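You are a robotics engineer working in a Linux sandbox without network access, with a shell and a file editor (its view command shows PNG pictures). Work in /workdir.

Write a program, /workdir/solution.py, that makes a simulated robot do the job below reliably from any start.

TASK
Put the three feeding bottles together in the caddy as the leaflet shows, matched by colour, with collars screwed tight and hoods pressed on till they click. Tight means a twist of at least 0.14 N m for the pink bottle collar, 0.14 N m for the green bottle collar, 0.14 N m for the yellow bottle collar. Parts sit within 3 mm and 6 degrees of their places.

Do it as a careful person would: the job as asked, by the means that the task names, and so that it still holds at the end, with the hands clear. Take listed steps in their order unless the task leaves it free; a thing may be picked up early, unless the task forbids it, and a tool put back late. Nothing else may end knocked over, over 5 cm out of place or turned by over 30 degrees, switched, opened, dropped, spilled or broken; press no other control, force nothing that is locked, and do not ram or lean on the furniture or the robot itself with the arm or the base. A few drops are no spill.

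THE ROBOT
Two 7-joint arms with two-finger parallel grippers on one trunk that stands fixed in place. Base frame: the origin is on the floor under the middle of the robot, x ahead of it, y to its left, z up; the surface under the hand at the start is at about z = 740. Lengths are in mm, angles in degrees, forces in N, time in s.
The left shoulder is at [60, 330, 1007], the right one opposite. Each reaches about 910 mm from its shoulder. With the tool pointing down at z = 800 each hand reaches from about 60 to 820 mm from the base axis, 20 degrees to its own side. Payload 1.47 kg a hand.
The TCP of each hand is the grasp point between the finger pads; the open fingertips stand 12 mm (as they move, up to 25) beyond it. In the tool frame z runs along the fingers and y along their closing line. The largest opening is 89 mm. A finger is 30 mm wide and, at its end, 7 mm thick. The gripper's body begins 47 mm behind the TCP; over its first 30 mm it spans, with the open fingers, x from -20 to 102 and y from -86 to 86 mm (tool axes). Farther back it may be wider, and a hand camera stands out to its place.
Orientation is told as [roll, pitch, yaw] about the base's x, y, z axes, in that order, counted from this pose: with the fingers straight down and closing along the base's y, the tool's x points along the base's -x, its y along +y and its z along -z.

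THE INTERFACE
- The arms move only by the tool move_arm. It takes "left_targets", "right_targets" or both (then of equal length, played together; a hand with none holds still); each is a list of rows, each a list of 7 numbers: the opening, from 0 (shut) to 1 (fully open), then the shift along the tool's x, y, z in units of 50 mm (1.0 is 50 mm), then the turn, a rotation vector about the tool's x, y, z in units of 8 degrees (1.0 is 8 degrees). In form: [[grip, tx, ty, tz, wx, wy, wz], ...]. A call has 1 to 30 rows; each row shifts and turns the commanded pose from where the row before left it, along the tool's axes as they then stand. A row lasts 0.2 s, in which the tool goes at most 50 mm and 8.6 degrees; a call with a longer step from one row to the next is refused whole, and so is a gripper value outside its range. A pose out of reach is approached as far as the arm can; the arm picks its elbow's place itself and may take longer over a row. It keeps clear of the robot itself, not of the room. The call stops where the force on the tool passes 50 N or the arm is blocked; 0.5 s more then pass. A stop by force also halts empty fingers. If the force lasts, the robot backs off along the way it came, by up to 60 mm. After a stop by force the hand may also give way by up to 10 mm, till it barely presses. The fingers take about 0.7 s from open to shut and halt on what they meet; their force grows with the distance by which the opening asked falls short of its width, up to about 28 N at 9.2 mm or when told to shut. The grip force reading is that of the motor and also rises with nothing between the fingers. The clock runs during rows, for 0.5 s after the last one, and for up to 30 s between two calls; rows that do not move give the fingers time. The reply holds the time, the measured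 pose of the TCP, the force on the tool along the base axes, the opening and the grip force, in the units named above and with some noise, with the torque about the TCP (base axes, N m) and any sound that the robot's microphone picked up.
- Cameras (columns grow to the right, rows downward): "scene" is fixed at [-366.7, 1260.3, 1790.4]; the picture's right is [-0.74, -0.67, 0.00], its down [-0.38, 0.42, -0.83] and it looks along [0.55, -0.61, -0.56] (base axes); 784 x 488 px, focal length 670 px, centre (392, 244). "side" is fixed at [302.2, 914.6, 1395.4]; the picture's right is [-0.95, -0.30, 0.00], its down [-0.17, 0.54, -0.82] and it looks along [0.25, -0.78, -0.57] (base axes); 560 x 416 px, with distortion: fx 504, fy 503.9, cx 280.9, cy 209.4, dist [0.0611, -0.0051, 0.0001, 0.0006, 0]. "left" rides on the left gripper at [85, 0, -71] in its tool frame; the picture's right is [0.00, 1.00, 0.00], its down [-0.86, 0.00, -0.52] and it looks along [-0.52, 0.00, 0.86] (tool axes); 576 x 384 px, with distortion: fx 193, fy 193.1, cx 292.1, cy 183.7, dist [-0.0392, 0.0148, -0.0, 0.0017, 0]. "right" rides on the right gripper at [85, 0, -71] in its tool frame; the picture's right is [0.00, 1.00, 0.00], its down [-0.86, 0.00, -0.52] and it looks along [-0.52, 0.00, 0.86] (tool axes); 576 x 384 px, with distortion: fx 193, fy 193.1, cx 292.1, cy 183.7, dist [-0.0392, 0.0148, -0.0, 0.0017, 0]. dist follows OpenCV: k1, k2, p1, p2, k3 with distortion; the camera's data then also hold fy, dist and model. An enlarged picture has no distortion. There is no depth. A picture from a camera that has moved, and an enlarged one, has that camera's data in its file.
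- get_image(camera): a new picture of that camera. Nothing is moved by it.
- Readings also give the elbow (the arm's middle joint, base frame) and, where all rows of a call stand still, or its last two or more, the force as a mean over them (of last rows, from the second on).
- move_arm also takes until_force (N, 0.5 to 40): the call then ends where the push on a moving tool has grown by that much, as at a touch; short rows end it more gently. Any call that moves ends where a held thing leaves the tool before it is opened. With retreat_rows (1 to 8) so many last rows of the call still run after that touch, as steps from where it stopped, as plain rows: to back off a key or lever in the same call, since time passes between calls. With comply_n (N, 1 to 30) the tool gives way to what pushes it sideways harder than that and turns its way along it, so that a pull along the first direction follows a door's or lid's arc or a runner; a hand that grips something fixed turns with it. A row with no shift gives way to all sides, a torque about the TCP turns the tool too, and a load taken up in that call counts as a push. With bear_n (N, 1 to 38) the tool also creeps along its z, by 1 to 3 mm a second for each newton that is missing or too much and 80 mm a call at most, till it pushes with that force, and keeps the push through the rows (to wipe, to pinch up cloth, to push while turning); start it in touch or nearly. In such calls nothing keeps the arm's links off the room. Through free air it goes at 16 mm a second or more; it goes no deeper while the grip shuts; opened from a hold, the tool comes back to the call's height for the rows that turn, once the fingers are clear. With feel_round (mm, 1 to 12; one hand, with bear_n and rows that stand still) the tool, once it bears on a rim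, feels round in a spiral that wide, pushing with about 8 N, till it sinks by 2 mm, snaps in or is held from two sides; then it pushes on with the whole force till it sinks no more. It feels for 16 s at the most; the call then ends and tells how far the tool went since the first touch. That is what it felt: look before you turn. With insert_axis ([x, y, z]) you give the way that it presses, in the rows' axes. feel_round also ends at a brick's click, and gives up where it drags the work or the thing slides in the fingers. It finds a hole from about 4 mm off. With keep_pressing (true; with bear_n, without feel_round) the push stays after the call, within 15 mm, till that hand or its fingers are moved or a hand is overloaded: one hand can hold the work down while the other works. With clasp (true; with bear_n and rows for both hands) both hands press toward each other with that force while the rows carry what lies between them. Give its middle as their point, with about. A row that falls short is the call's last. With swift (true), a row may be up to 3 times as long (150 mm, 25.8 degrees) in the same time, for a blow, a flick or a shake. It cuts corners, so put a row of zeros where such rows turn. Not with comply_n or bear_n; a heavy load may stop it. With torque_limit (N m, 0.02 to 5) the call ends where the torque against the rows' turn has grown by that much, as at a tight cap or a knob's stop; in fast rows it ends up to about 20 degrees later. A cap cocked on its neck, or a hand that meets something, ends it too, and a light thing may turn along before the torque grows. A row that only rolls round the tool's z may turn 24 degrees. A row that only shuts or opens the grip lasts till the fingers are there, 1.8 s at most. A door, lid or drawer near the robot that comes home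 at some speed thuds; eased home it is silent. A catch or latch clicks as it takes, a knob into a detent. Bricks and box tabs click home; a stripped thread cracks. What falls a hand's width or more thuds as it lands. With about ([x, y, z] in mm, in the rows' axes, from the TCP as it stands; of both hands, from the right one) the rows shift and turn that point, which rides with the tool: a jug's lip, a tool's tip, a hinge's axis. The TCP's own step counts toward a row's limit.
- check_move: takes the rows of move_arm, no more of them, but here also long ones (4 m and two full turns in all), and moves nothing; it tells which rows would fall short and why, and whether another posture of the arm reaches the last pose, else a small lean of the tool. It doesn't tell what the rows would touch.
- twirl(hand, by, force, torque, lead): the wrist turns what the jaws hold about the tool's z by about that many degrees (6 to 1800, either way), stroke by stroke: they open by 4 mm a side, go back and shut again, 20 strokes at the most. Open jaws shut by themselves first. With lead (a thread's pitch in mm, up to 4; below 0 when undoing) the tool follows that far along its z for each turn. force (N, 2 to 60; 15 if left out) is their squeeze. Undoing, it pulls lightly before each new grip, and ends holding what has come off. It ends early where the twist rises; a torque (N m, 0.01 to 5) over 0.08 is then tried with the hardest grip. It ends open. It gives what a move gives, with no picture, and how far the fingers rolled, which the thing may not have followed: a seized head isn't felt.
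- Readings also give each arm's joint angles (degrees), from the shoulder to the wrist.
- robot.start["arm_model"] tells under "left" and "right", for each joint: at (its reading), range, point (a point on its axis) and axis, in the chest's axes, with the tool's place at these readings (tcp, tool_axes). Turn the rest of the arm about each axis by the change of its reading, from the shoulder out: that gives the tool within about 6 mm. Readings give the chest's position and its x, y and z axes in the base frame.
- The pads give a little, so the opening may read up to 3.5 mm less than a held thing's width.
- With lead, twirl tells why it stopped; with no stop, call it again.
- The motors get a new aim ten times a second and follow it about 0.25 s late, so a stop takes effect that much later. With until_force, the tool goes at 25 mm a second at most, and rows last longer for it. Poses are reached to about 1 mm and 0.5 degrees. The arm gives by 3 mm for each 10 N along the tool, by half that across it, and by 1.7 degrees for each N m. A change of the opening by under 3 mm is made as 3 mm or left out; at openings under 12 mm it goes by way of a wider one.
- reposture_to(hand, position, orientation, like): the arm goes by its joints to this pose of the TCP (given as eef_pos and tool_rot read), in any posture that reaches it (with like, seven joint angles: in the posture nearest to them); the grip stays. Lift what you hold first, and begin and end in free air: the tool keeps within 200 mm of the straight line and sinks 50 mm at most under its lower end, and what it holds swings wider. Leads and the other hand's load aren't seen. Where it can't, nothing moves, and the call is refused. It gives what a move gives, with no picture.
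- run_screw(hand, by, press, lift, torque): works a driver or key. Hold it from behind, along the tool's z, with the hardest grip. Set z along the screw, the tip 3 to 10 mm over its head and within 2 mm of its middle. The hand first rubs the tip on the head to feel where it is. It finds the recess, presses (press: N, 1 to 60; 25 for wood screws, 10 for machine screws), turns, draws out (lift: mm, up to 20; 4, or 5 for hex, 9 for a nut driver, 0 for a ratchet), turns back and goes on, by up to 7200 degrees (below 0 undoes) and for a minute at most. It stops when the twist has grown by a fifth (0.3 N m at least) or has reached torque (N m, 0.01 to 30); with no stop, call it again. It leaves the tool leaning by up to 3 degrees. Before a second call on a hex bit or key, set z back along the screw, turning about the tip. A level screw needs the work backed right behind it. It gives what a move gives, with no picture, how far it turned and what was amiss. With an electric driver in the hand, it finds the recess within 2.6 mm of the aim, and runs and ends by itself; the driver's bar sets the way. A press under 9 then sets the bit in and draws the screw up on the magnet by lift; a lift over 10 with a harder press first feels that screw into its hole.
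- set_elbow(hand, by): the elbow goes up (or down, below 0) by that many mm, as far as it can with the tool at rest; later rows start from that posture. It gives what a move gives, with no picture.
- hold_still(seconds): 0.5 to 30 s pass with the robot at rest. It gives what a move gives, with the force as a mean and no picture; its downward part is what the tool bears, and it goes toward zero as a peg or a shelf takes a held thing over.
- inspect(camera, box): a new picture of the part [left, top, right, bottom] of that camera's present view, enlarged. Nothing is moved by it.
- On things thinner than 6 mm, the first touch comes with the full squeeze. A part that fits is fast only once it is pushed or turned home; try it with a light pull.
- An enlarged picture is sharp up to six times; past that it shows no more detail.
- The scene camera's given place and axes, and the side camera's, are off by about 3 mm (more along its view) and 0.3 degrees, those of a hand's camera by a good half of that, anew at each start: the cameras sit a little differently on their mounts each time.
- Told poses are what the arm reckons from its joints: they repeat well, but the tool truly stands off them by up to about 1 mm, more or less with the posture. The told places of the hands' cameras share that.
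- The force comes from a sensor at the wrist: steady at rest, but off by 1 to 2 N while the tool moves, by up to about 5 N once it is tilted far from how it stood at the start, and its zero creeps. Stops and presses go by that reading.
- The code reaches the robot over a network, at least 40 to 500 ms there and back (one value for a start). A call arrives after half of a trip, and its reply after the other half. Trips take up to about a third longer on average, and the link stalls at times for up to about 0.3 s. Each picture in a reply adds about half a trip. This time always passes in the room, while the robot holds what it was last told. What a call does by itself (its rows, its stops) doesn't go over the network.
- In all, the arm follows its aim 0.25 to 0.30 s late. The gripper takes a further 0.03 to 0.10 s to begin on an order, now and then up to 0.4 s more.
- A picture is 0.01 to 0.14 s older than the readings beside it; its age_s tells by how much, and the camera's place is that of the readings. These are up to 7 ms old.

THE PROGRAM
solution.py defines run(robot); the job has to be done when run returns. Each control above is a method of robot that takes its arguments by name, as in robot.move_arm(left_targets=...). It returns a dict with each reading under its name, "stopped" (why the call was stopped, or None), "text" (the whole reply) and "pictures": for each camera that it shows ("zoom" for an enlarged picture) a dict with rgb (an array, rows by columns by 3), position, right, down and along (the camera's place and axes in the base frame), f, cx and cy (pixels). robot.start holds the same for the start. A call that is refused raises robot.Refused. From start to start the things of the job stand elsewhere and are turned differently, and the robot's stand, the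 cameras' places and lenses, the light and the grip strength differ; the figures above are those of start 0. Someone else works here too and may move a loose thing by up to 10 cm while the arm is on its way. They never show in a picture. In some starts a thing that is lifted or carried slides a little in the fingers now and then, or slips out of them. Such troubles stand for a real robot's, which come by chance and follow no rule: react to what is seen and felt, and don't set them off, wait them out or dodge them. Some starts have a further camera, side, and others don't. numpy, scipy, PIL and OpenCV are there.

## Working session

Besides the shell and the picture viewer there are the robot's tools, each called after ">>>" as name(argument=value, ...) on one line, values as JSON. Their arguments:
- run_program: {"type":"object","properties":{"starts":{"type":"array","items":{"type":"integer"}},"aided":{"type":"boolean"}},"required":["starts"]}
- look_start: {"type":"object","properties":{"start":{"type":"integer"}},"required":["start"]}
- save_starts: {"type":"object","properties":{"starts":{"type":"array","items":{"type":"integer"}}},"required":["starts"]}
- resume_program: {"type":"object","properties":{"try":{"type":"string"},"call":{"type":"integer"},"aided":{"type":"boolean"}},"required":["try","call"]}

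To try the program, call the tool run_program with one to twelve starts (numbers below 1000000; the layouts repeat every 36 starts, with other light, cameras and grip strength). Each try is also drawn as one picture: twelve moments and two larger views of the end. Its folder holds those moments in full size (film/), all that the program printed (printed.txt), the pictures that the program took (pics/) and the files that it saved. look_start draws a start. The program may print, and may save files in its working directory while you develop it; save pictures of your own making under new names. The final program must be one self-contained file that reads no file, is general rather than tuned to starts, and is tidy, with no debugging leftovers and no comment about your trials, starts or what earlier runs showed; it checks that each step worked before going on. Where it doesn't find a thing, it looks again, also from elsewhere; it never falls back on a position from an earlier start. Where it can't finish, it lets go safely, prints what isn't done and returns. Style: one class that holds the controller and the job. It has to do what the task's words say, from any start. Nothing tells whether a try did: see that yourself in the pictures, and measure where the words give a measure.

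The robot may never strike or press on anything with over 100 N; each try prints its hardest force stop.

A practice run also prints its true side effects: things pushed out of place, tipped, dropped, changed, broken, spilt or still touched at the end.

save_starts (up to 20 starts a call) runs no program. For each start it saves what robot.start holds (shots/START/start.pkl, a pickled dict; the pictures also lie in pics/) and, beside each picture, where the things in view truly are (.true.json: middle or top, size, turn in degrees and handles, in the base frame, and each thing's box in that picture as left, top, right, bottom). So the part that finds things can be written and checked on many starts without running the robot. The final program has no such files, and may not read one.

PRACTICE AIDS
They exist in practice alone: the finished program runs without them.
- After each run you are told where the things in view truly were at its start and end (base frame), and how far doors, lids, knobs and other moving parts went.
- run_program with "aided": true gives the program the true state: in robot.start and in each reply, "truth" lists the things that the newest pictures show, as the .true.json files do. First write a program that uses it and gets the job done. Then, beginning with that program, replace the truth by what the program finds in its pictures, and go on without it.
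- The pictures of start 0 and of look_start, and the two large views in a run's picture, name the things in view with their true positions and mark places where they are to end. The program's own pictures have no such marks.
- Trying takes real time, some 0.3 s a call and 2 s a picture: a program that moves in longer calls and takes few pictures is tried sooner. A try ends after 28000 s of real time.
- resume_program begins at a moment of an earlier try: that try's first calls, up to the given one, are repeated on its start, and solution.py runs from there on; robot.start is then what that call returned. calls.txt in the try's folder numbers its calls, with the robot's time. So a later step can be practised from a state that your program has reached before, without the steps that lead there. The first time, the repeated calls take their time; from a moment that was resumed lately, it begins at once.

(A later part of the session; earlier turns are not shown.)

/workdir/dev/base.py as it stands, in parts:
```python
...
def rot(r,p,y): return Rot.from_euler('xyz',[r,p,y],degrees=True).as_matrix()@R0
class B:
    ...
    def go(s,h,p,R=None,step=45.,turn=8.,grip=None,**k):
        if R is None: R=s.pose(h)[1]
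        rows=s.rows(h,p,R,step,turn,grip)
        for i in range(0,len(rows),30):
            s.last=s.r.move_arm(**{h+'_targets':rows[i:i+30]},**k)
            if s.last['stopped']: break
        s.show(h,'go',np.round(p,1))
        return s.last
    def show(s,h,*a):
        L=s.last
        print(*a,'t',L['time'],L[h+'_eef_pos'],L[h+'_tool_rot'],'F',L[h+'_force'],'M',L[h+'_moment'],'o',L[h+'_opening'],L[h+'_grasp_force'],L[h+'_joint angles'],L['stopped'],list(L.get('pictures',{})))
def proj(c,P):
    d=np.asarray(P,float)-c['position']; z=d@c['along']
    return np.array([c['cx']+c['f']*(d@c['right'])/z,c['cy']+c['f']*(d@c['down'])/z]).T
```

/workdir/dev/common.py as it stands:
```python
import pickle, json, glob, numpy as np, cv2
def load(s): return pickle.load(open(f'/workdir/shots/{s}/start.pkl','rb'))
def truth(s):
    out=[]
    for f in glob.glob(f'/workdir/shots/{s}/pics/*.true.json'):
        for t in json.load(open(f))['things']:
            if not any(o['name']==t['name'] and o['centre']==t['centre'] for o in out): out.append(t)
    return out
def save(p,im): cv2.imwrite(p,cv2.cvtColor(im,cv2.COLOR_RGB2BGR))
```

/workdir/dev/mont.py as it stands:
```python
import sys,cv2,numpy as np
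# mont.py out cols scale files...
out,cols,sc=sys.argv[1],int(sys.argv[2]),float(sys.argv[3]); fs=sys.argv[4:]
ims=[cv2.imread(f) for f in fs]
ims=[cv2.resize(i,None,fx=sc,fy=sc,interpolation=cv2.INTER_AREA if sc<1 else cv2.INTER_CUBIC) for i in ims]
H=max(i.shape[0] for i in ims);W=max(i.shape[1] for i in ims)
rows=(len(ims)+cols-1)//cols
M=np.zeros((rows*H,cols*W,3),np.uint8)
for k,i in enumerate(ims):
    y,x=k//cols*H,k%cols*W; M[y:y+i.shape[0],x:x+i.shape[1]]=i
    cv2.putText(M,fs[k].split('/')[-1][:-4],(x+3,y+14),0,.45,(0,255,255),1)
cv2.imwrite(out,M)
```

View /workdir/tmp/m.png

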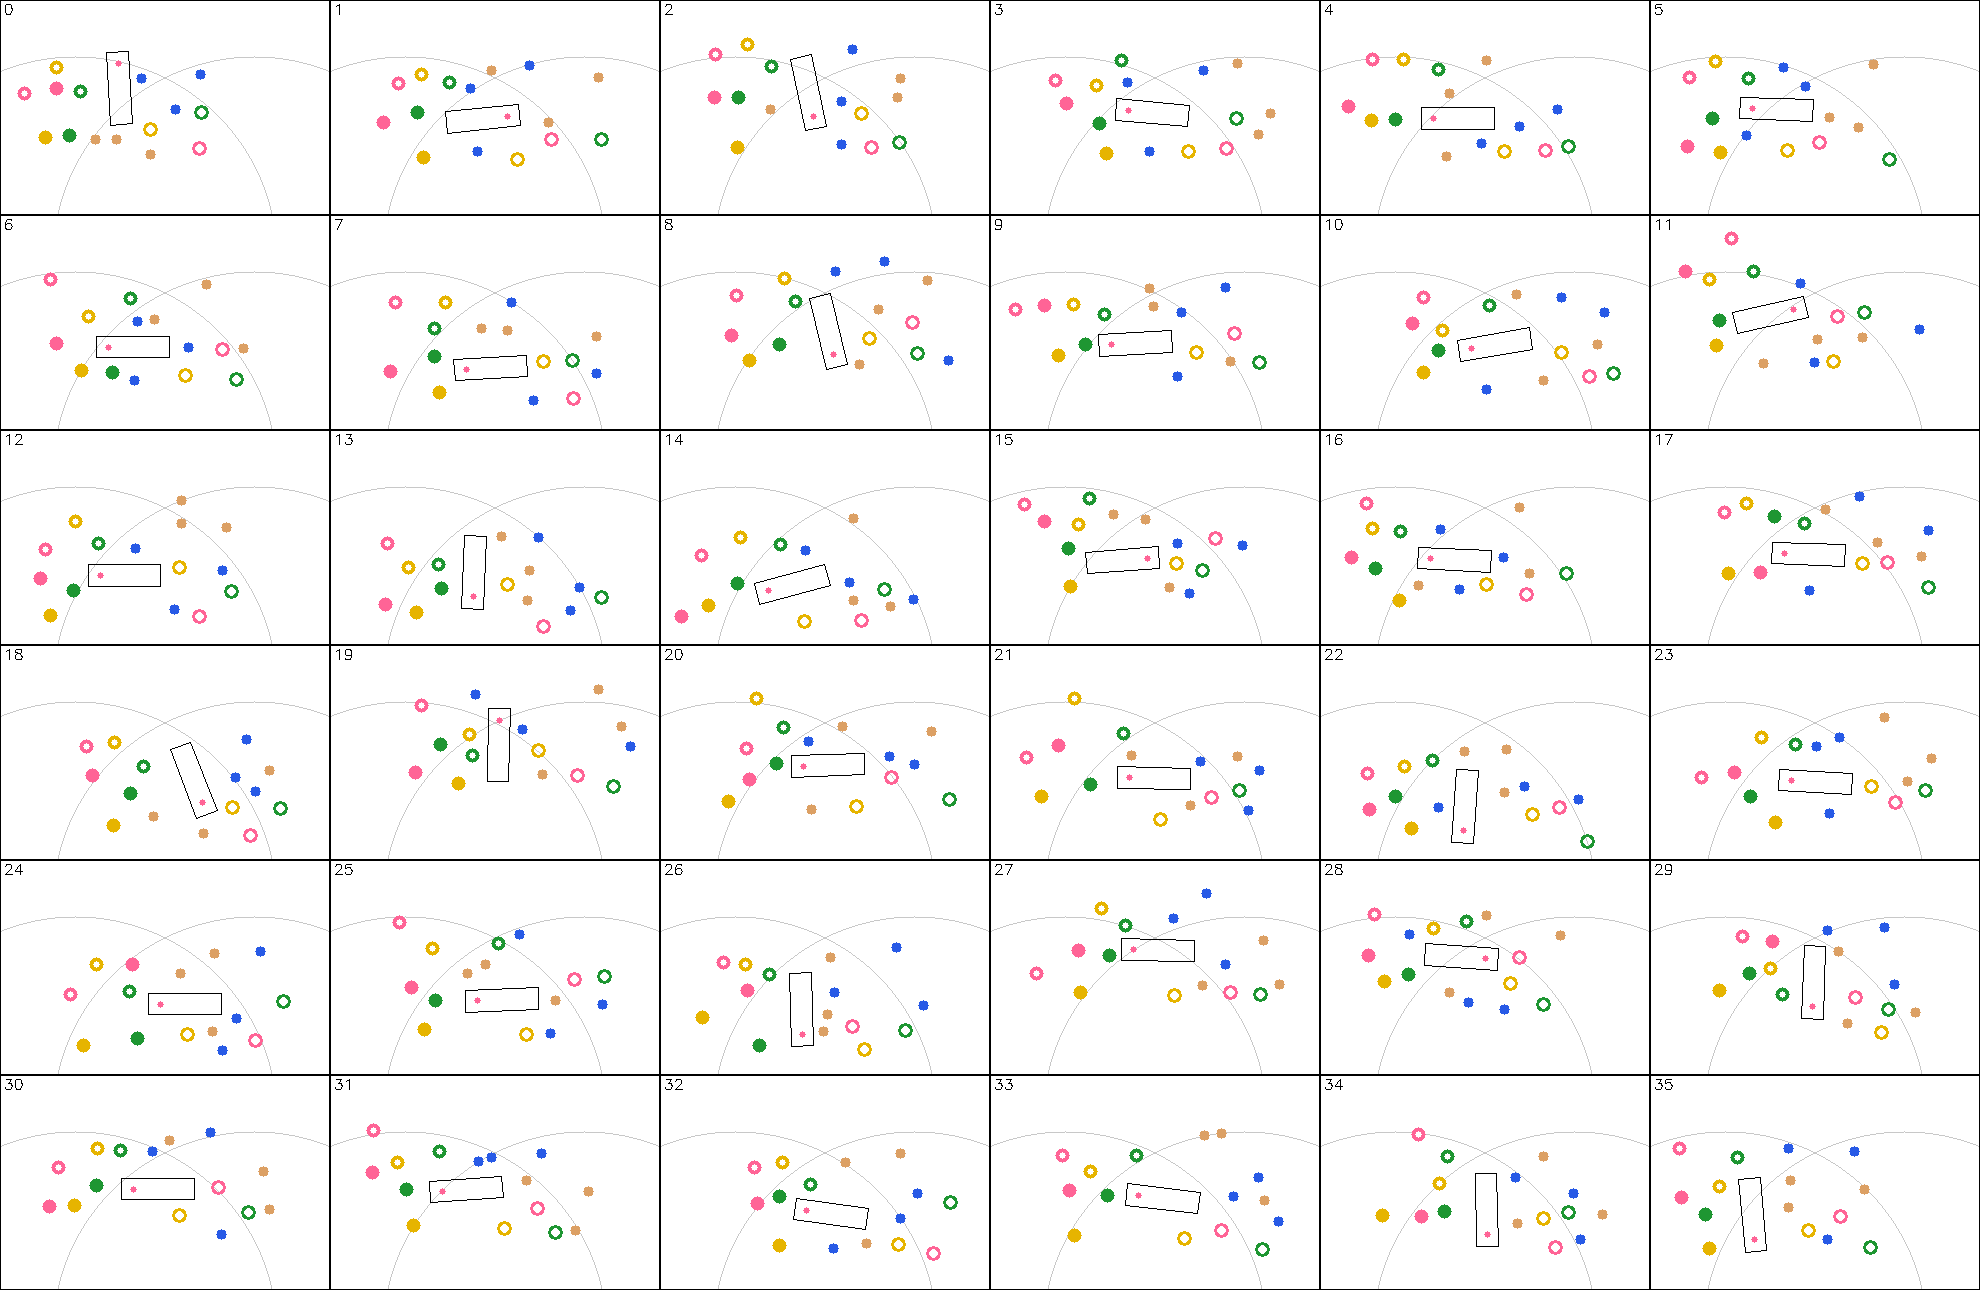

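```bash
cd /workdir; python3 - <<'E'
import sys; sys.path.insert(0,'dev')
from common import *
for t in truth(21): print(t['name'],t['centre'],t['yaw'])
E
cat dev/base.py > solution.py; cat >> solution.py <<'E'
def zoom(robot,cam,P,w):
    c=robot.get_image(camera=cam)['pictures'][cam]
    u=proj(c,P); h=w*2/3
    try: return robot.inspect(camera=cam,box=[int(u[0]-w),int(u[1]-h),int(u[0]+w),int(u[1]+h)])
    except robot.Refused as e: print(e)
def run(robot):
    b=B(robot); T=robot.start['truth']
    # semantic test
    b.last=robot.move_arm(right_targets=[[1,0,1,0,0,0,0]]*2); b.show('right','y+100')
    for i in range(3):
        b.last=robot.move_arm(right_targets=[[1,0,0,0,0,0,0]]); b.show('right','zero')
    r=robot.check_move(right_targets=[[1,-12,0,0,0,0,0]]); print({k:v for k,v in r.items()})
    r=robot.check_move(right_targets=[[1,-1,0,0,0,0,0]]); print({k:v for k,v in r.items()})
    r=robot.check_move(right_targets=[[1,0,0,0,0,0,-12]]); print({k:v for k,v in r.items()})
    # horizontal views from the table's front edge
    b.go('right',[370,-250,950],rot(0,-59,0))
    b.go('right',[345,-250,830],rot(0,-59,0))
    robot.hold_still(seconds=.5)
    for t in T:
        if t['centre'][1]<-100 and t['centre'][0]<600: print(t['name'],t['centre']); zoom(robot,'right',t['centre'],48)
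    b.go('right',[330,-100,830],rot(0,-59,0))
    b.go('left',[370,330,950],rot(0,-59,0))
    b.go('left',[345,330,840],rot(0,-59,0))
    for t in T:
        if t['centre'][1]>100 and t['centre'][0]<700: print(t['name'],t['centre']); zoom(robot,'left',t['centre'],48 if 'hood' in t['name'] else 60)
    zoom(robot,'right',[525,3,760],80)
    # gripper shape
    b.go('left',[345,330,1000],rot(0,-59,0))
    b.go('right',[330,-100,1000],rot(0,-59,0))
    b.go('right',[420,-150,1000],rot(0,0,-90))
    b.go('left',[420,200,1080],rot(0,-59,-90))
    for yaw in (-90,-180):
        b.go('right',[420,-150,1000],rot(0,0,yaw))
        for g in (1,.6,.2):
            b.last=robot.move_arm(right_targets=[[g,0,0,0,0,0,0]]*4); b.grip['right']=g; b.show('right','grip',g)
            zoom(robot,'left',[420,-150,1080],100)
E
```

```text
bottle caddy [525.0, 3.0, 755.0] -91.0
pink feeding bottle [602.0, 477.0, 800.0] -91.0
vent tube [587.0, -169.0, 773.0] 98.0
teat [609.0, 86.0, 761.0] -93.0
green feeding bottle [689.0, 118.0, 800.0] 31.0
vent tube [553.0, -388.0, 773.0] -58.0
teat [606.0, -304.0, 761.0] -17.0
yellow feeding bottle [822.0, 297.0, 800.0] -154.0
vent tube [407.0, -345.0, 773.0] 145.0
teat [425.0, -133.0, 761.0] -150.0
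pink bottle collar [452.0, -209.0, 750.0] -93.0
pink bottle hood [645.0, 356.0, 765.0] 7.0
green bottle collar [481.0, -314.0, 750.0] -84.0
green bottle hood [502.0, 240.0, 765.0] 167.0
yellow bottle collar [372.0, -21.0, 750.0] -50.0
yellow bottle hood [459.0, 422.0, 765.0] -95.0
```

>>> run_program(starts=[21], aided=true)

```text
start 21: the program ran to its end; ended at 39 s after 61 calls; force stops 0; side effects: none; picture: runs/005_start21/film.png
truly, at the start (base frame, mm): bottle caddy middle [525.0, 3.0, 755.0], turned -91.0 degrees; pink feeding bottle middle [602.0, 477.0, 800.0], turned -91.0 degrees; vent tube middle [587.0, -169.0, 773.0], turned 98.0 degrees; teat middle [609.0, 86.0, 761.0], turned -93.0 degrees; green feeding bottle middle [689.0, 118.0, 800.0], turned 31.0 degrees; vent tube middle [553.0, -388.0, 773.0], turned -58.0 degrees; teat middle [606.0, -304.0, 761.0], turned -17.0 degrees; yellow feeding bottle middle [822.0, 297.0, 800.0], turned -154.0 degrees; vent tube middle [407.0, -345.0, 773.0], turned 145.0 degrees; teat middle [425.0, -133.0, 761.0], turned -150.0 degrees; pink bottle collar middle [452.0, -209.0, 750.0], turned -93.0 degrees; pink bottle hood middle [645.0, 356.0, 765.0], turned 7.0 degrees; green bottle collar middle [481.0, -314.0, 750.0], turned -84.0 degrees; green bottle hood middle [502.0, 240.0, 765.0], turned 167.0 degrees; yellow bottle collar middle [372.0, -21.0, 750.0], turned -50.0 degrees; yellow bottle hood middle [459.0, 422.0, 765.0], turned -95.0 degrees
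truly, at the end (base frame, mm): bottle caddy middle [525.0, 3.0, 755.0], turned -91.0 degrees; pink feeding bottle middle [602.0, 477.0, 800.0], turned -91.0 degrees; vent tube middle [587.0, -169.0, 773.0], turned 98.0 degrees; teat middle [609.0, 86.0, 761.0], turned -93.0 degrees; green feeding bottle middle [689.0, 118.0, 800.0], turned 31.0 degrees; vent tube middle [553.0, -388.0, 773.0], turned -58.0 degrees; teat middle [606.0, -304.0, 761.0], turned -17.0 degrees; yellow feeding bottle middle [822.0, 297.0, 800.0], turned -154.0 degrees; vent tube middle [407.0, -345.0, 773.0], turned 145.0 degrees; teat middle [425.0, -133.0, 761.0], turned -150.0 degrees; pink bottle collar middle [452.0, -209.0, 750.0], turned -93.0 degrees; pink bottle hood middle [645.0, 356.0, 765.0], turned 7.0 degrees; green bottle collar middle [481.0, -314.0, 750.0], turned -84.0 degrees; green bottle hood middle [502.0, 240.0, 765.0], turned 167.0 degrees; yellow bottle collar middle [372.0, -21.0, 750.0], turned -50.0 degrees; yellow bottle hood middle [459.0, 422.0, 765.0], turned -95.0 degrees
0.04, 0.03] o 88.8 0.0 [47.2, -96.9, -47.0, 181.2, -86.1, 63.8, -124.8] None []
go [345 330 840] t 14.0 [370.3, 299.2, 969.3] [0.1, -49.7, -0.2] F [0.0, -0.3, 0.5] M [0.02, 0.06, 0.02] o 88.8 0.0 [53.1, -103.4, -50.1, 181.1, -90.1, 72.8, -124.5] None []
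pink feeding bottle [602.0, 477.0, 800.0]
green feeding bottle [689.0, 118.0, 800.0]
pink bottle hood [645.0, 356.0, 765.0]
green bottle hood [502.0, 240.0, 765.0]
yellow bottle hood [459.0, 422.0, 765.0]
go [ 345  330 1000] t 16.0 [369.8, 300.0, 971.4] [0.1, -49.7, -0.2] F [0.3, -0.2, 0.3] M [0.03, 0.07, 0.02] o 88.8 0.1 [53.7, -104.3, -49.5, 180.9, -89.5, 73.8, -124.8] None []
go [ 330 -100 1000] t 18.1 [330.0, -98.9, 999.4] [0.2, -58.7, -0.3] F [-0.6, 0.1, 0.0] M [-0.01, -0.05, -0.03] o 88.8 0.0 [68.6, -42.4, -2.2, 163.4, -72.4, 57.1, -70.9] None []
go [ 420 -150 1000] t 21.5 [420.3, -149.9, 1001.4] [0.3, -0.2, -90.0] F [-0.1, 0.2, 0.0] M [-0.04, -0.02, 0.0] o 88.8 0.0 [60.7, -16.6, -30.5, 125.9, -9.3, 68.7, -55.4] None []
go [ 420  200 1080] t 23.5 [398.3, 244.6, 1031.6] [-2.8, -55.0, -46.1] F [0.2, 0.0, 0.1] M [0.0, 0.02, -0.02] o 88.8 0.0 [71.5, -115.8, -61.5, 161.8, -73.6, 68.2, -175.4] None []
go [ 420 -150 1000] t 24.2 [420.0, -149.7, 999.4] [0.0, 0.1, -90.0] F [-0.2, 0.0, -0.1] M [-0.01, -0.04, 0.0] o 88.8 0.1 [60.6, -16.5, -30.8, 126.1, -8.9, 68.4, -55.9] None []
grip 1 t 25.6 [419.9, -149.7, 999.6] [0.0, 0.1, -89.9] F [-0.2, 0.1, 0.0] M [-0.02, -0.05, 0.0] o 88.8 0.1 [60.6, -16.5, -30.8, 126.1, -8.9, 68.4, -55.9] None []
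grip 0.6 t 27.6 [419.9, -149.7, 999.6] [0.0, 0.1, -89.9] F [0.0, 0.1, -0.1] M [-0.01, -0.02, 0.0] o 52.8 0.0 [60.6, -16.5, -30.8, 126.1, -8.9, 68.4, -55.9] None []
grip 0.2 t 29.6 [419.9, -149.7, 999.6] [0.0, 0.1, -89.9] F [-0.3, 0.1, 0.1] M [-0.02, -0.05, 0.0] o 18.0 0.1 [60.6, -16.5, -30.8, 126.1, -8.9, 68.4, -55.9] None []
go [ 420 -150 1000] t 32.7 [419.6, -149.6, 999.0] [-0.1, -0.2, 179.8] F [-0.3, 0.0, 0.1] M [0.0, -0.04, 0.0] o 18.0 0.1 [46.4, -14.7, -18.1, 126.1, -4.6, 68.1, 30.8] None []
grip 1 t 34.7 [419.7, -149.5, 999.2] [-0.1, -0.2, 179.8] F [0.1, 0.5, 0.2] M [-0.06, 0.01, 0.0] o 88.8 0.1 [46.4, -14.7, -18.2, 126.1, -4.6, 68.1, 30.8] None []
grip 0.6 t 36.6 [419.7, -149.5, 999.2] [-0.1, -0.2, 179.8] F [-0.3, 0.0, 0.2] M [-0.01, -0.05, -0.01] o 53.6 0.0 [46.4, -14.7, -18.2, 126.1, -4.6, 68.1, 30.8] None []
grip 0.2 t 38.6 [419.7, -149.5, 999.2] [-0.1, -0.2, 179.8] F [-0.1, 0.0, 0.2] M [0.0, -0.02, 0.0] o 17.6 0.0 [46.4, -14.7, -18.2, 126.1, -4.6, 68.1, 30.8] None []
```

```bash
cd /workdir/runs/005_start21; head -c 4500 printed.txt; ls pics/*zoom.png; python3 /workdir/dev/mont.py /workdir/tmp/m.png 4 0.8 $(ls pics/*zoom.png)
```

```text
y+100 t 1.0 [399.1, -135.1, 1084.0] [-0.2, 0.0, 0.0] F [0.2, -0.1, 0.3] M [0.01, 0.01, 0.0] o 88.8 0.0 [84.0, -24.8, -42.8, 114.3, -16.8, 84.7, -134.5] None []
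zero t 1.8 [398.7, -134.5, 1083.8] [0.0, -0.1, 0.1] F [0.0, 0.2, 0.3] M [-0.03, 0.0, 0.0] o 88.8 0.1 [84.0, -25.0, -42.7, 114.6, -16.8, 84.5, -134.4] None []
zero t 2.6 [398.7, -134.6, 1083.9] [0.0, -0.1, 0.1] F [-0.1, 0.1, 0.1] M [-0.03, -0.02, 0.0] o 88.8 0.1 [84.0, -25.0, -42.7, 114.6, -16.8, 84.5, -134.4] None []
zero t 3.4 [398.7, -134.6, 1083.9] [0.0, -0.1, 0.1] F [-0.1, 0.1, 0.0] M [-0.03, -0.02, 0.0] o 88.8 0.1 [84.0, -25.0, -42.7, 114.6, -16.8, 84.6, -134.4] None []
{'stopped': None, 'text': 'right hand would fall short: row 1 (row 1: the arm is stretched; short by 331.0 mm and 0.0 degrees; no clear posture reaches the last pose from here)', 'right hand would fall short': 'row 1 (row 1: the arm is stretched; short by 331.0 mm and 0.0 degrees; no clear posture reaches the last pose from here)', 'truth': [{'name': 'bottle caddy', 'centre': [525.0, 3.0, 755.0], 'size': [270.0, 80.0, 30.0], 'yaw': -91.0, 'tilt': 0, 'foot_top_z': [740.0, 770.0]}, {'name': 'pink feeding bottle', 'centre': [602.0, 477.0, 800.0], 'size': [54.0, 54.0, 121.0], 'yaw': -91.0, 'tilt': 0, 'foot_top_z': [740.0, 861.0]}, {'name': 'vent tube', 'centre': [587.0, -169.0, 773.0], 'size': [38.0, 38.0, 66.0], 'yaw': 98.0, 'tilt': 0, 'foot_top_z': [740.0, 807.0]}, {'name': 'teat', 'centre': [609.0, 86.0, 761.0], 'size': [38.0, 38.0, 42.0], 'yaw': -93.0, 'tilt': 0, 'foot_top_z': [740.0, 782.0]}, {'name': 'green feeding bottle', 'centre': [689.0, 118.0, 800.0], 'size': [54.0, 54.0, 121.0], 'yaw': 31.0, 'tilt': 0, 'foot_top_z': [740.0, 861.0]}, {'name': 'vent tube', 'centre': [553.0, -388.0, 773.0], 'size': [38.0, 38.0, 66.0], 'yaw': -58.0, 'tilt': 0, 'foot_top_z': [740.0, 807.0]}, {'name': 'teat', 'centre': [606.0, -304.0, 761.0], 'size': [38.0, 38.0, 42.0], 'yaw': -17.0, 'tilt': 0, 'foot_top_z': [740.0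, 782.0]}, {'name': 'yellow feeding bottle', 'centre': [822.0, 297.0, 800.0], 'size': [54.0, 54.0, 121.0], 'yaw': -154.0, 'tilt': 0, 'foot_top_z': [740.0, 861.0]}, {'name': 'vent tube', 'centre': [407.0, -345.0, 773.0], 'size': [38.0, 38.0, 66.0], 'yaw': 145.0, 'tilt': 0, 'foot_top_z': [740.0, 807.0]}, {'name': 'teat', 'centre': [425.0, -133.0, 761.0], 'size': [38.0, 38.0, 42.0], 'yaw': -150.0, 'tilt': 0, 'foot_top_z': [740.0, 782.0]}, {'name': 'pink bottle collar', 'centre': [452.0, -209.0, 750.0], 'size': [51.0, 51.0, 20.0], 'yaw': -93.0, 'tilt': 0, 'foot_top_z': [740.0, 760.0]}, {'name': 'pink bottle hood', 'centre': [645.0, 356.0, 765.0], 'size': [52.0, 52.0, 50.0], 'yaw': 7.0, 'tilt': 0, 'foot_top_z': [740.0, 790.0]}, {'name': 'green bottle collar', 'centre': [481.0, -314.0, 750.0], 'size': [51.0, 51.0, 20.0], 'yaw': -84.0, 'tilt': 0, 'foot_top_z': [740.0, 760.0]}, {'name': 'green bottle hood', 'centre': [502.0, 240.0, 765.0], 'size': [52.0, 52.0, 50.0], 'yaw': 167.0, 'tilt': 0, 'foot_top_z': [740.0, 790.0]}, {'name': 'yellow bottle collar', 'centre': [372.0, -21.0, 750.0], 'size': [51.0, 51.0, 20.0], 'yaw': -50.0, 'tilt': 0, 'foot_top_z': [740.0, 760.0]}, {'name': 'yellow bottle hood', 'centre': [459.0, 422.0, 765.0], 'size': [52.0, 52.0, 50.0], 'yaw': -95.0, 'tilt': 0, 'foot_top_z': [740.0, 790.0]}], 'pictures': {}}
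{'stopped': None, 'text': 'every row is in reach', 'every row is in reach': '', 'truth': [{'name': 'bottle caddy', 'centre': [525.0, 3.0, 755.0], 'size': [270.0, 80.0, 30.0], 'yaw': -91.0, 'tilt': 0, 'foot_top_z': [740.0, 770.0]}, {'name': 'pink feeding bottle', 'centre': [602.0, 477.0, 800.0], 'size': [54.0, 54.0, 121.0], 'yaw': -91.0, 'tilt': 0, 'foot_top_z': [740.0, 861.0]}, {'name': 'vent tube', 'centre': [587.0, -169.0, 773.0], 'size': [38.0, 38.0, 66.0], 'yaw': 98.0, 'tilt': 0, 'foot_top_z': [740.0, 807.0]}, {'name': 'teat', 'centre': [609.0, 86.0, 761.0], 'size': [38.0, 38.0, 42.0], 'yaw': -93.0, 'tilt': 0, 'foot_top_z': [740.0, 782.0]}, {'name': 'green feeding bottle', 'centre': [689.0, 118.0, 800.0], 'size': [54.0, 54.0, 121.0], 'yaw': 31.0, 'tilt': 0, 'foot_top_z': [740.0, 861.0]}, {'name': 'vent tube', 'centre': [553.0, -388.0, 773.0], 'size': [38.0, 38.0, 66.0], 'yaw': -58.0, 'tilt': 0, 'foot_top_z': [740.0, 807.0]}, {'name': 'teat', 'centre': [606.0, -304.0, 761.0], 'size': [38.0, 38.0, 42.0], 'yaw': -17.0, 'tilt': 0, 'foot_top_z': [740.0, 782.0]}, {'name': 'yellow feeding bottle', 'centre': [822.0, 297.0, 800.0], 'size': [54.0, 54.0, 121.0], 'yaw': -154.0, 'tiltpics/013_zoom.png
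pics/015_zoom.png
pics/020_zoom.png
pics/026_zoom.png
pics/028_zoom.png
pics/030_zoom.png
pics/032_zoom.png
pics/034_zoom.png
pics/036_zoom.png
pics/046_zoom.png
pics/050_zoom.png
pics/053_zoom.png
pics/058_zoom.png
pics/061_zoom.png
pics/065_zoom.png
```

View /workdir/tmp/m.png

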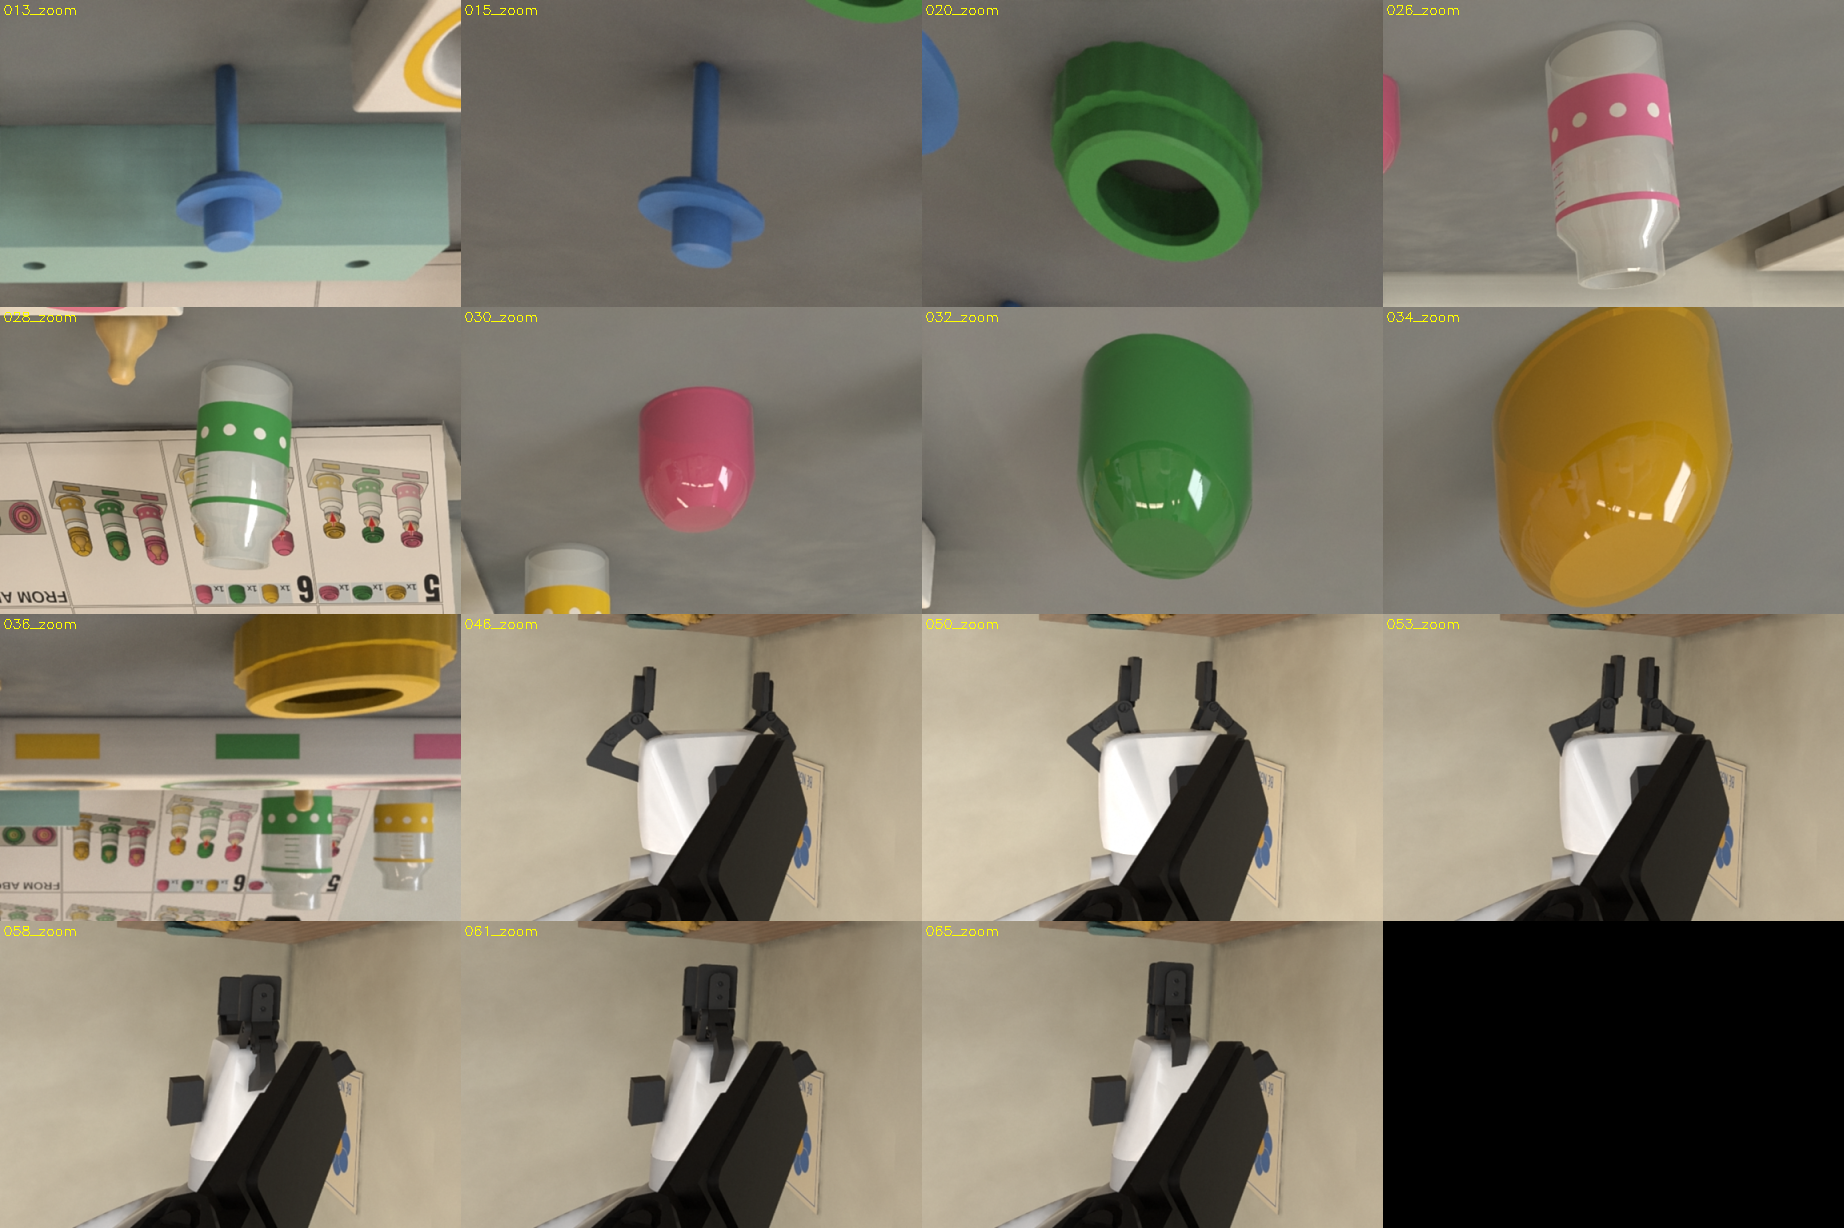

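```bash
cd /workdir; tail -n +8 runs/005_start21/printed.txt | cut -c1-260 | head -14; grep -o "'text': '[^']*'" runs/005_start21/printed.txt; cat >> dev/common.py <<'E'
def pic(path):
    c=json.load(open(path.replace('.png','.json')))
    c={k:(np.array(v) if isinstance(v,list) else v) for k,v in c.items()}
    c['rgb']=cv2.cvtColor(cv2.imread(path),cv2.COLOR_BGR2RGB); return c
def proj(c,P):
    d=np.asarray(P,float)-c['position']; z=d@c['along']
    x=(d@c['right'])/z; y=(d@c['down'])/z
    if 'dist' in c:
        k1,k2,p1,p2,k3=c['dist']; r2=x*x+y*y; g=1+k1*r2+k2*r2*r2+k3*r2**3
        x,y=x*g+2*p1*x*y+p2*(r2+2*x*x),y*g+p1*(r2+2*y*y)+2*p2*x*y
    return np.stack([c['cx']+c['f']*x,c['cy']+c.get('fy',c['f'])*y],-1)
def rectify(c,O,U,V,ur,vr,s=6,grid=10):
    u=np.arange(ur[0],ur[1],1/s); v=np.arange(vr[1],vr[0],-1/s)
    P=np.asarray(O,float)+u[None,:,None]*np.asarray(U)+v[:,None,None]*np.asarray(V)
    m=(proj(c,P)-.5).astype(np.float32)
    im=cv2.remap(c['rgb'],m[...,0],m[...,1],cv2.INTER_CUBIC); o=im.copy()
    for a in range(int(np.ceil(ur[0]/grid))*grid,ur[1],grid):
        x=int(round((a-ur[0])*s)); cv2.line(o,(x,0),(x,9999),(255,255,255),1); cv2.putText(im,str(a),(x+1,10),0,.35,(255,255,0))
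    for a in range(int(np.ceil(vr[0]/grid))*grid,vr[1],grid):
        y=int(round((vr[1]-a)*s)); cv2.line(o,(0,y),(9999,y),(255,255,255),1); cv2.putText(im,str(a),(0,y-1),0,.35,(255,255,0))
    return cv2.addWeighted(im,.75,o,.25,0)
def side(c,xy,ur,vr,s=6):
    d=np.array([xy[0],xy[1],0])-c['position']; d[2]=0; d/=np.linalg.norm(d)
    return rectify(c,[xy[0],xy[1],740],[d[1],-d[0],0],[0,0,1],ur,vr,s)
def hcat(ims):
    H=max(i.shape[0] for i in ims); return np.hstack([np.pad(i,((0,H-i.shape[0]),(0,0),(0,0))) for i in ims])
def vcat(ims):
    W=max(i.shape[1] for i in ims); return np.vstack([np.pad(i,((0,0),(0,W-i.shape[1]),(0,0))) for i in ims])
E
cd dev; python3 - <<'E'
from common import *
r='/workdir/runs/005_start21/pics/'; q='/workdir/runs/003_start0/pics/'
a=[side(pic(r+'013_zoom.png'),(587,-169),(-30,30),(-8,75)),side(pic(r+'036_zoom.png'),(372,-21),(-35,35),(-12,35)),side(pic(r+'030_zoom.png'),(645,356),(-35,35),(-15,62)),side(pic(q+'013_zoom.png'),(502,180),(-30,30),(-20,55))]
b=[side(pic(r+'028_zoom.png'),(689,118),(-35,35),(-15,132),5),side(pic(r+'036_zoom.png'),(689,118),(-35,35),(-15,132),5),side(pic(r+'028_zoom.png'),(609,86),(-30,30),(-10,55)),side(pic(r+'020_zoom.png'),(481,-314),(-35,35),(-15,35))]
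save('../tmp/m.png',vcat([hcat(a),hcat(b)]))
for f in ('013','036','028','020'): print(f,pic(r+f+'_zoom.png')['position'])
E
```

```text
go [ 370 -250  950] t 5.8 [372.2, -242.1, 958.6] [0.2, -55.1, -0.2] F [-0.4, 0.5, -0.1] M [-0.05, -0.06, -0.07] o 88.8 0.1 [41.8, -69.5, -28.9, 181.0, -89.6, 39.4, -98.4] None []
go [ 345 -250  830] t 6.5 [373.4, -242.0, 954.7] [0.0, -55.0, -0.2] F [-0.4, 0.5, -0.2] M [-0.04, -0.07, -0.08] o 88.8 0.1 [37.6, -66.1, -25.8, 180.9, -89.5, 34.5, -96.8] None []
vent tube [587.0, -169.0, 773.0]
vent tube [553.0, -388.0, 773.0]
vent tube [407.0, -345.0, 773.0]
-30 is not a number from 0 to 384
teat [425.0, -133.0, 761.0]
-23 is not a number from 0 to 384
pink bottle collar [452.0, -209.0, 750.0]
-7 is not a number from 0 to 384
green bottle collar [481.0, -314.0, 750.0]
go [ 330 -100  830] t 10.9 [330.3, -100.7, 829.6] [-0.1, -59.2, 0.3] F [-0.3, 0.3, 0.1] M [-0.02, -0.03, -0.04] o 88.8 0.1 [64.0, -6.6, 0.5, 164.8, -101.3, 52.1, -25.1] None []
go [370 330 950] t 13.2 [369.9, 298.0, 970.3] [0.1, -49.8, -0.3] F [-0.3, -0.3, 0.4] M [0.04, 0.04, 0.03] o 88.8 0.0 [47.2, -96.9, -47.0, 181.2, -86.1, 63.8, -124.8] None []
go [345 330 840] t 14.0 [370.3, 299.2, 969.3] [0.1, -49.7, -0.2] F [0.0, -0.3, 0.5] M [0.02, 0.06, 0.02] o 88.8 0.0 [53.1, -103.4, -50.1, 181.1, -90.1, 72.8, -124.5] None []
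'text': 'right hand would fall short: row 1 (row 1: the arm is stretched; short by 331.0 mm and 0.0 degrees; no clear posture reaches the last pose from here)'
'text': 'every row is in reach'
'text': 'every row is in reach'
013 [ 266.7 -241.6  925. ]
036 [ 226.4 -101.1  792.2]
028 [262.1 299.5 950.7]
020 [ 266.7 -241.6  925. ]
```

View /workdir/tmp/m.png

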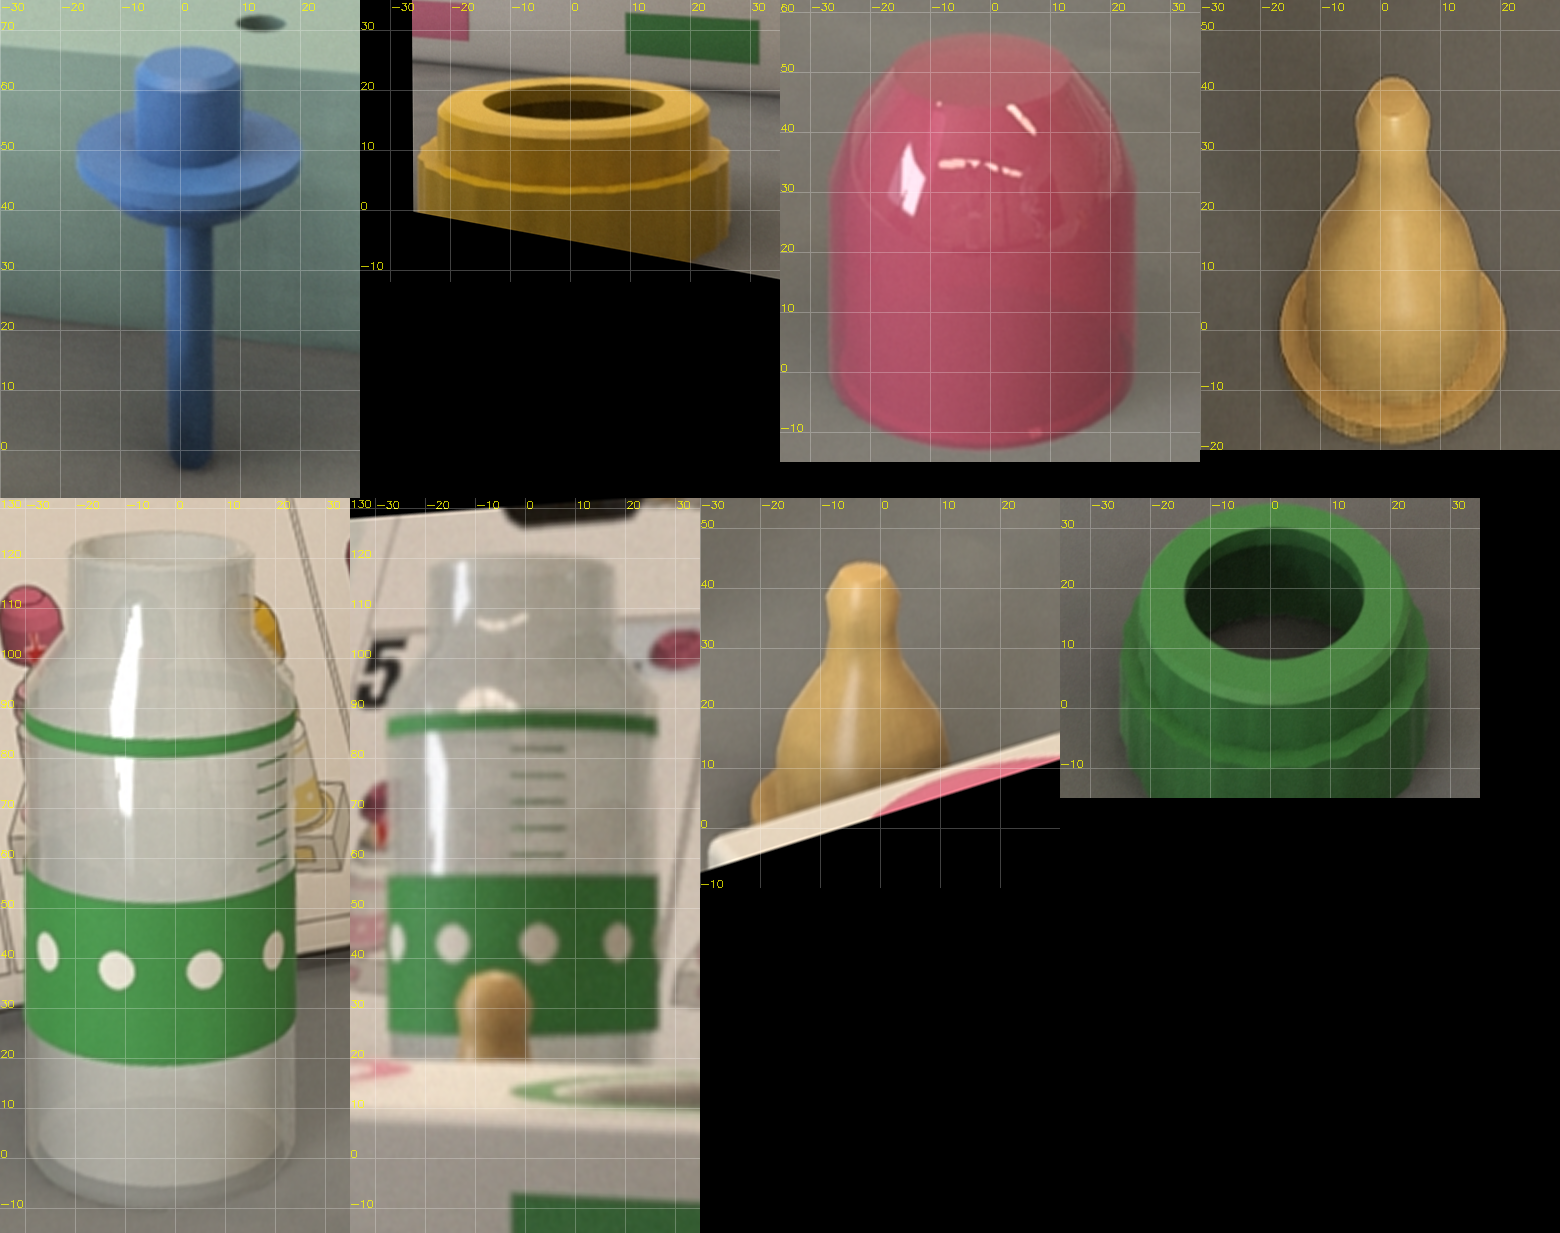

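```bash
cd /workdir; cat > dev/base.py <<'E'
import numpy as np, cv2, time
from scipy.spatial.transform import Rotation as Rot
R0=np.diag([-1.,1,-1])
def rot(r,p,y): return Rot.from_euler('xyz',[r,p,y],degrees=True).as_matrix()@R0
class B:
    def __init__(s,robot):
        s.r=robot; s.last=robot.start; s.grip={'left':1.,'right':1.}
        s.cmd={h:s.pose(h) for h in s.grip}
        for h in s.grip:
            if s.last[h+'_opening']<80: s.grip[h]=0. if s.last[h+'_grasp_force']>5 else s.last[h+'_opening']/89
    def pose(s,h):
        return np.array(s.last[h+'_eef_pos'],float), rot(*s.last[h+'_tool_rot'])
    def rows(s,h,p,R,step=45.,turn=8.,grip=None):
        p0,Ra=s.cmd[h]; p=np.array(p,float)
        rv=Rot.from_matrix(Ra.T@R).as_rotvec()
        n=max(1,int(np.ceil(max(np.linalg.norm(p-p0)/step,np.degrees(np.linalg.norm(rv))/turn))))
        g=s.grip[h] if grip is None else grip
        s.grip[h]=g
        out=[]
        for i in range(n):
            Ri=Ra@Rot.from_rotvec(rv*i/n).as_matrix()
            out.append([g,*(Ri.T@(p-p0)/n/50),*(np.degrees(rv)/n/8)])
        return [[float(x) for x in r] for r in out]
    def go(s,h,p,R=None,step=45.,turn=8.,grip=None,quiet=False,**k):
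        if R is None: R=s.cmd[h][1]
        rows=s.rows(h,p,R,step,turn,grip)
        for i in range(0,len(rows),30):
            s.last=s.r.move_arm(**{h+'_targets':rows[i:i+30]},**k)
            if s.last['stopped']: break
        s.cmd[h]=(np.array(p,float),R)
        if s.last['stopped'] or k or np.linalg.norm(s.pose(h)[0]-p)>5: s.cmd[h]=(s.pose(h)[0],R)
        if not quiet or s.last['stopped']: s.show(h,'go',np.round(p,1))
        return s.last
    def still(s,h,g=None,n=1,**k):
        if g is not None: s.grip[h]=g
        s.last=s.r.move_arm(**{h+'_targets':[[s.grip[h],0,0,0,0,0,0]]*n},**k); s.show(h,'grip',g); return s.last
    def show(s,h,*a):
        L=s.last
        extra=[l for l in L['text'].split('\n') if not l.startswith(('time','left','right','chest'))]
        print(*a,'t',L['time'],L[h+'_eef_pos'],L[h+'_tool_rot'],'F',L[h+'_force'],'M',L[h+'_moment'],'o',L[h+'_opening'],L[h+'_grasp_force'],extra or '')
    def true(s,*names):
        T=s.r.get_image(camera='side')['truth']
        for t in T:
            if any(n in t['name'] for n in names) and (t['centre'][2]>801 or 'caddy' in t['name']): print('   TRUE',t['name'],t['centre'],t['yaw'],t['tilt'],t['foot_top_z'])
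    def zoom(s,cam,P,w):
        c=s.r.get_image(camera=cam)['pictures'][cam]
        u=proj(c,P); h=w*2/3; H,W=c['rgb'].shape[:2]
        u=np.clip(u,[w,h],[W-w,H-h])
        return s.r.inspect(camera=cam,box=[int(u[0]-w),int(u[1]-h),int(u[0]+w),int(u[1]+h)])
def proj(c,P):
    d=np.asarray(P,float)-c['position']; z=d@c['along']
    return np.array([c['cx']+c['f']*(d@c['right'])/z,c['cy']+c['f']*(d@c['down'])/z]).T
E
cat dev/base.py > solution.py; cat >> solution.py <<'E'
def run(robot):
    b=B(robot); H=(525,3)
    def pick(h,xy,z,yaw,g0):
        b.go(h,[*b.cmd[h][0][:2],1000],quiet=True)
        b.go(h,[*xy,1000],rot(0,0,yaw),grip=g0,quiet=True)
        b.go(h,[*xy,z+50],quiet=True); b.zoom(h,[*xy,760],100)
        b.go(h,[*xy,z],step=15); b.still(h,0); b.still(h)
        b.go(h,[*xy,z+30],step=10); b.go(h,[*xy,1000],quiet=True); b.zoom(h,b.cmd[h][0]-[0,0,20],120)
    def place(h,yaw,z0,z1,f,g):
        b.go(h,[*H,1000],rot(0,0,yaw),quiet=True); b.go(h,[*H,z0]); b.zoom(h,b.cmd[h][0]-[0,0,30],120)
        b.go(h,[*H,z1],step=3,until_force=f); b.still(h); b.zoom('side',[*H,860],50)
    b.go('right',[400,-350,1050],rot(0,0,-120),quiet=True)
    b.go('left',[450,200,1050],rot(0,0,-90),quiet=True)
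    pick('left',(689,118),828,-135,1.)
    place('left',-90,875,820,5,0); b.still('left',.8); b.true('green','caddy')
    b.go('left',[*H,1000],quiet=True); b.go('left',[450,350,1000],quiet=True)
    pick('right',(587,-169),740+54+24,-180,.5)
    place('right',-180,950,880,3,0); b.still('right',.4); b.true('green','vent')
    pick('right',(425,-133),740+5+24,-180,.6)
    place('right',-180,925,885,3,0); b.still('right',.6); b.true('green','teat')
    pick('right',(481,-314),740+2+22,-180,.85)
    place('right',-180,940,870,4,0); b.true('green','teat','caddy')
    for i in range(3):
        b.last=robot.twirl(hand='right',by=360,force=15,torque=.2,lead=3); b.show('right','twirl'); b.true('green','caddy')
E
```

```text
(no output)
```

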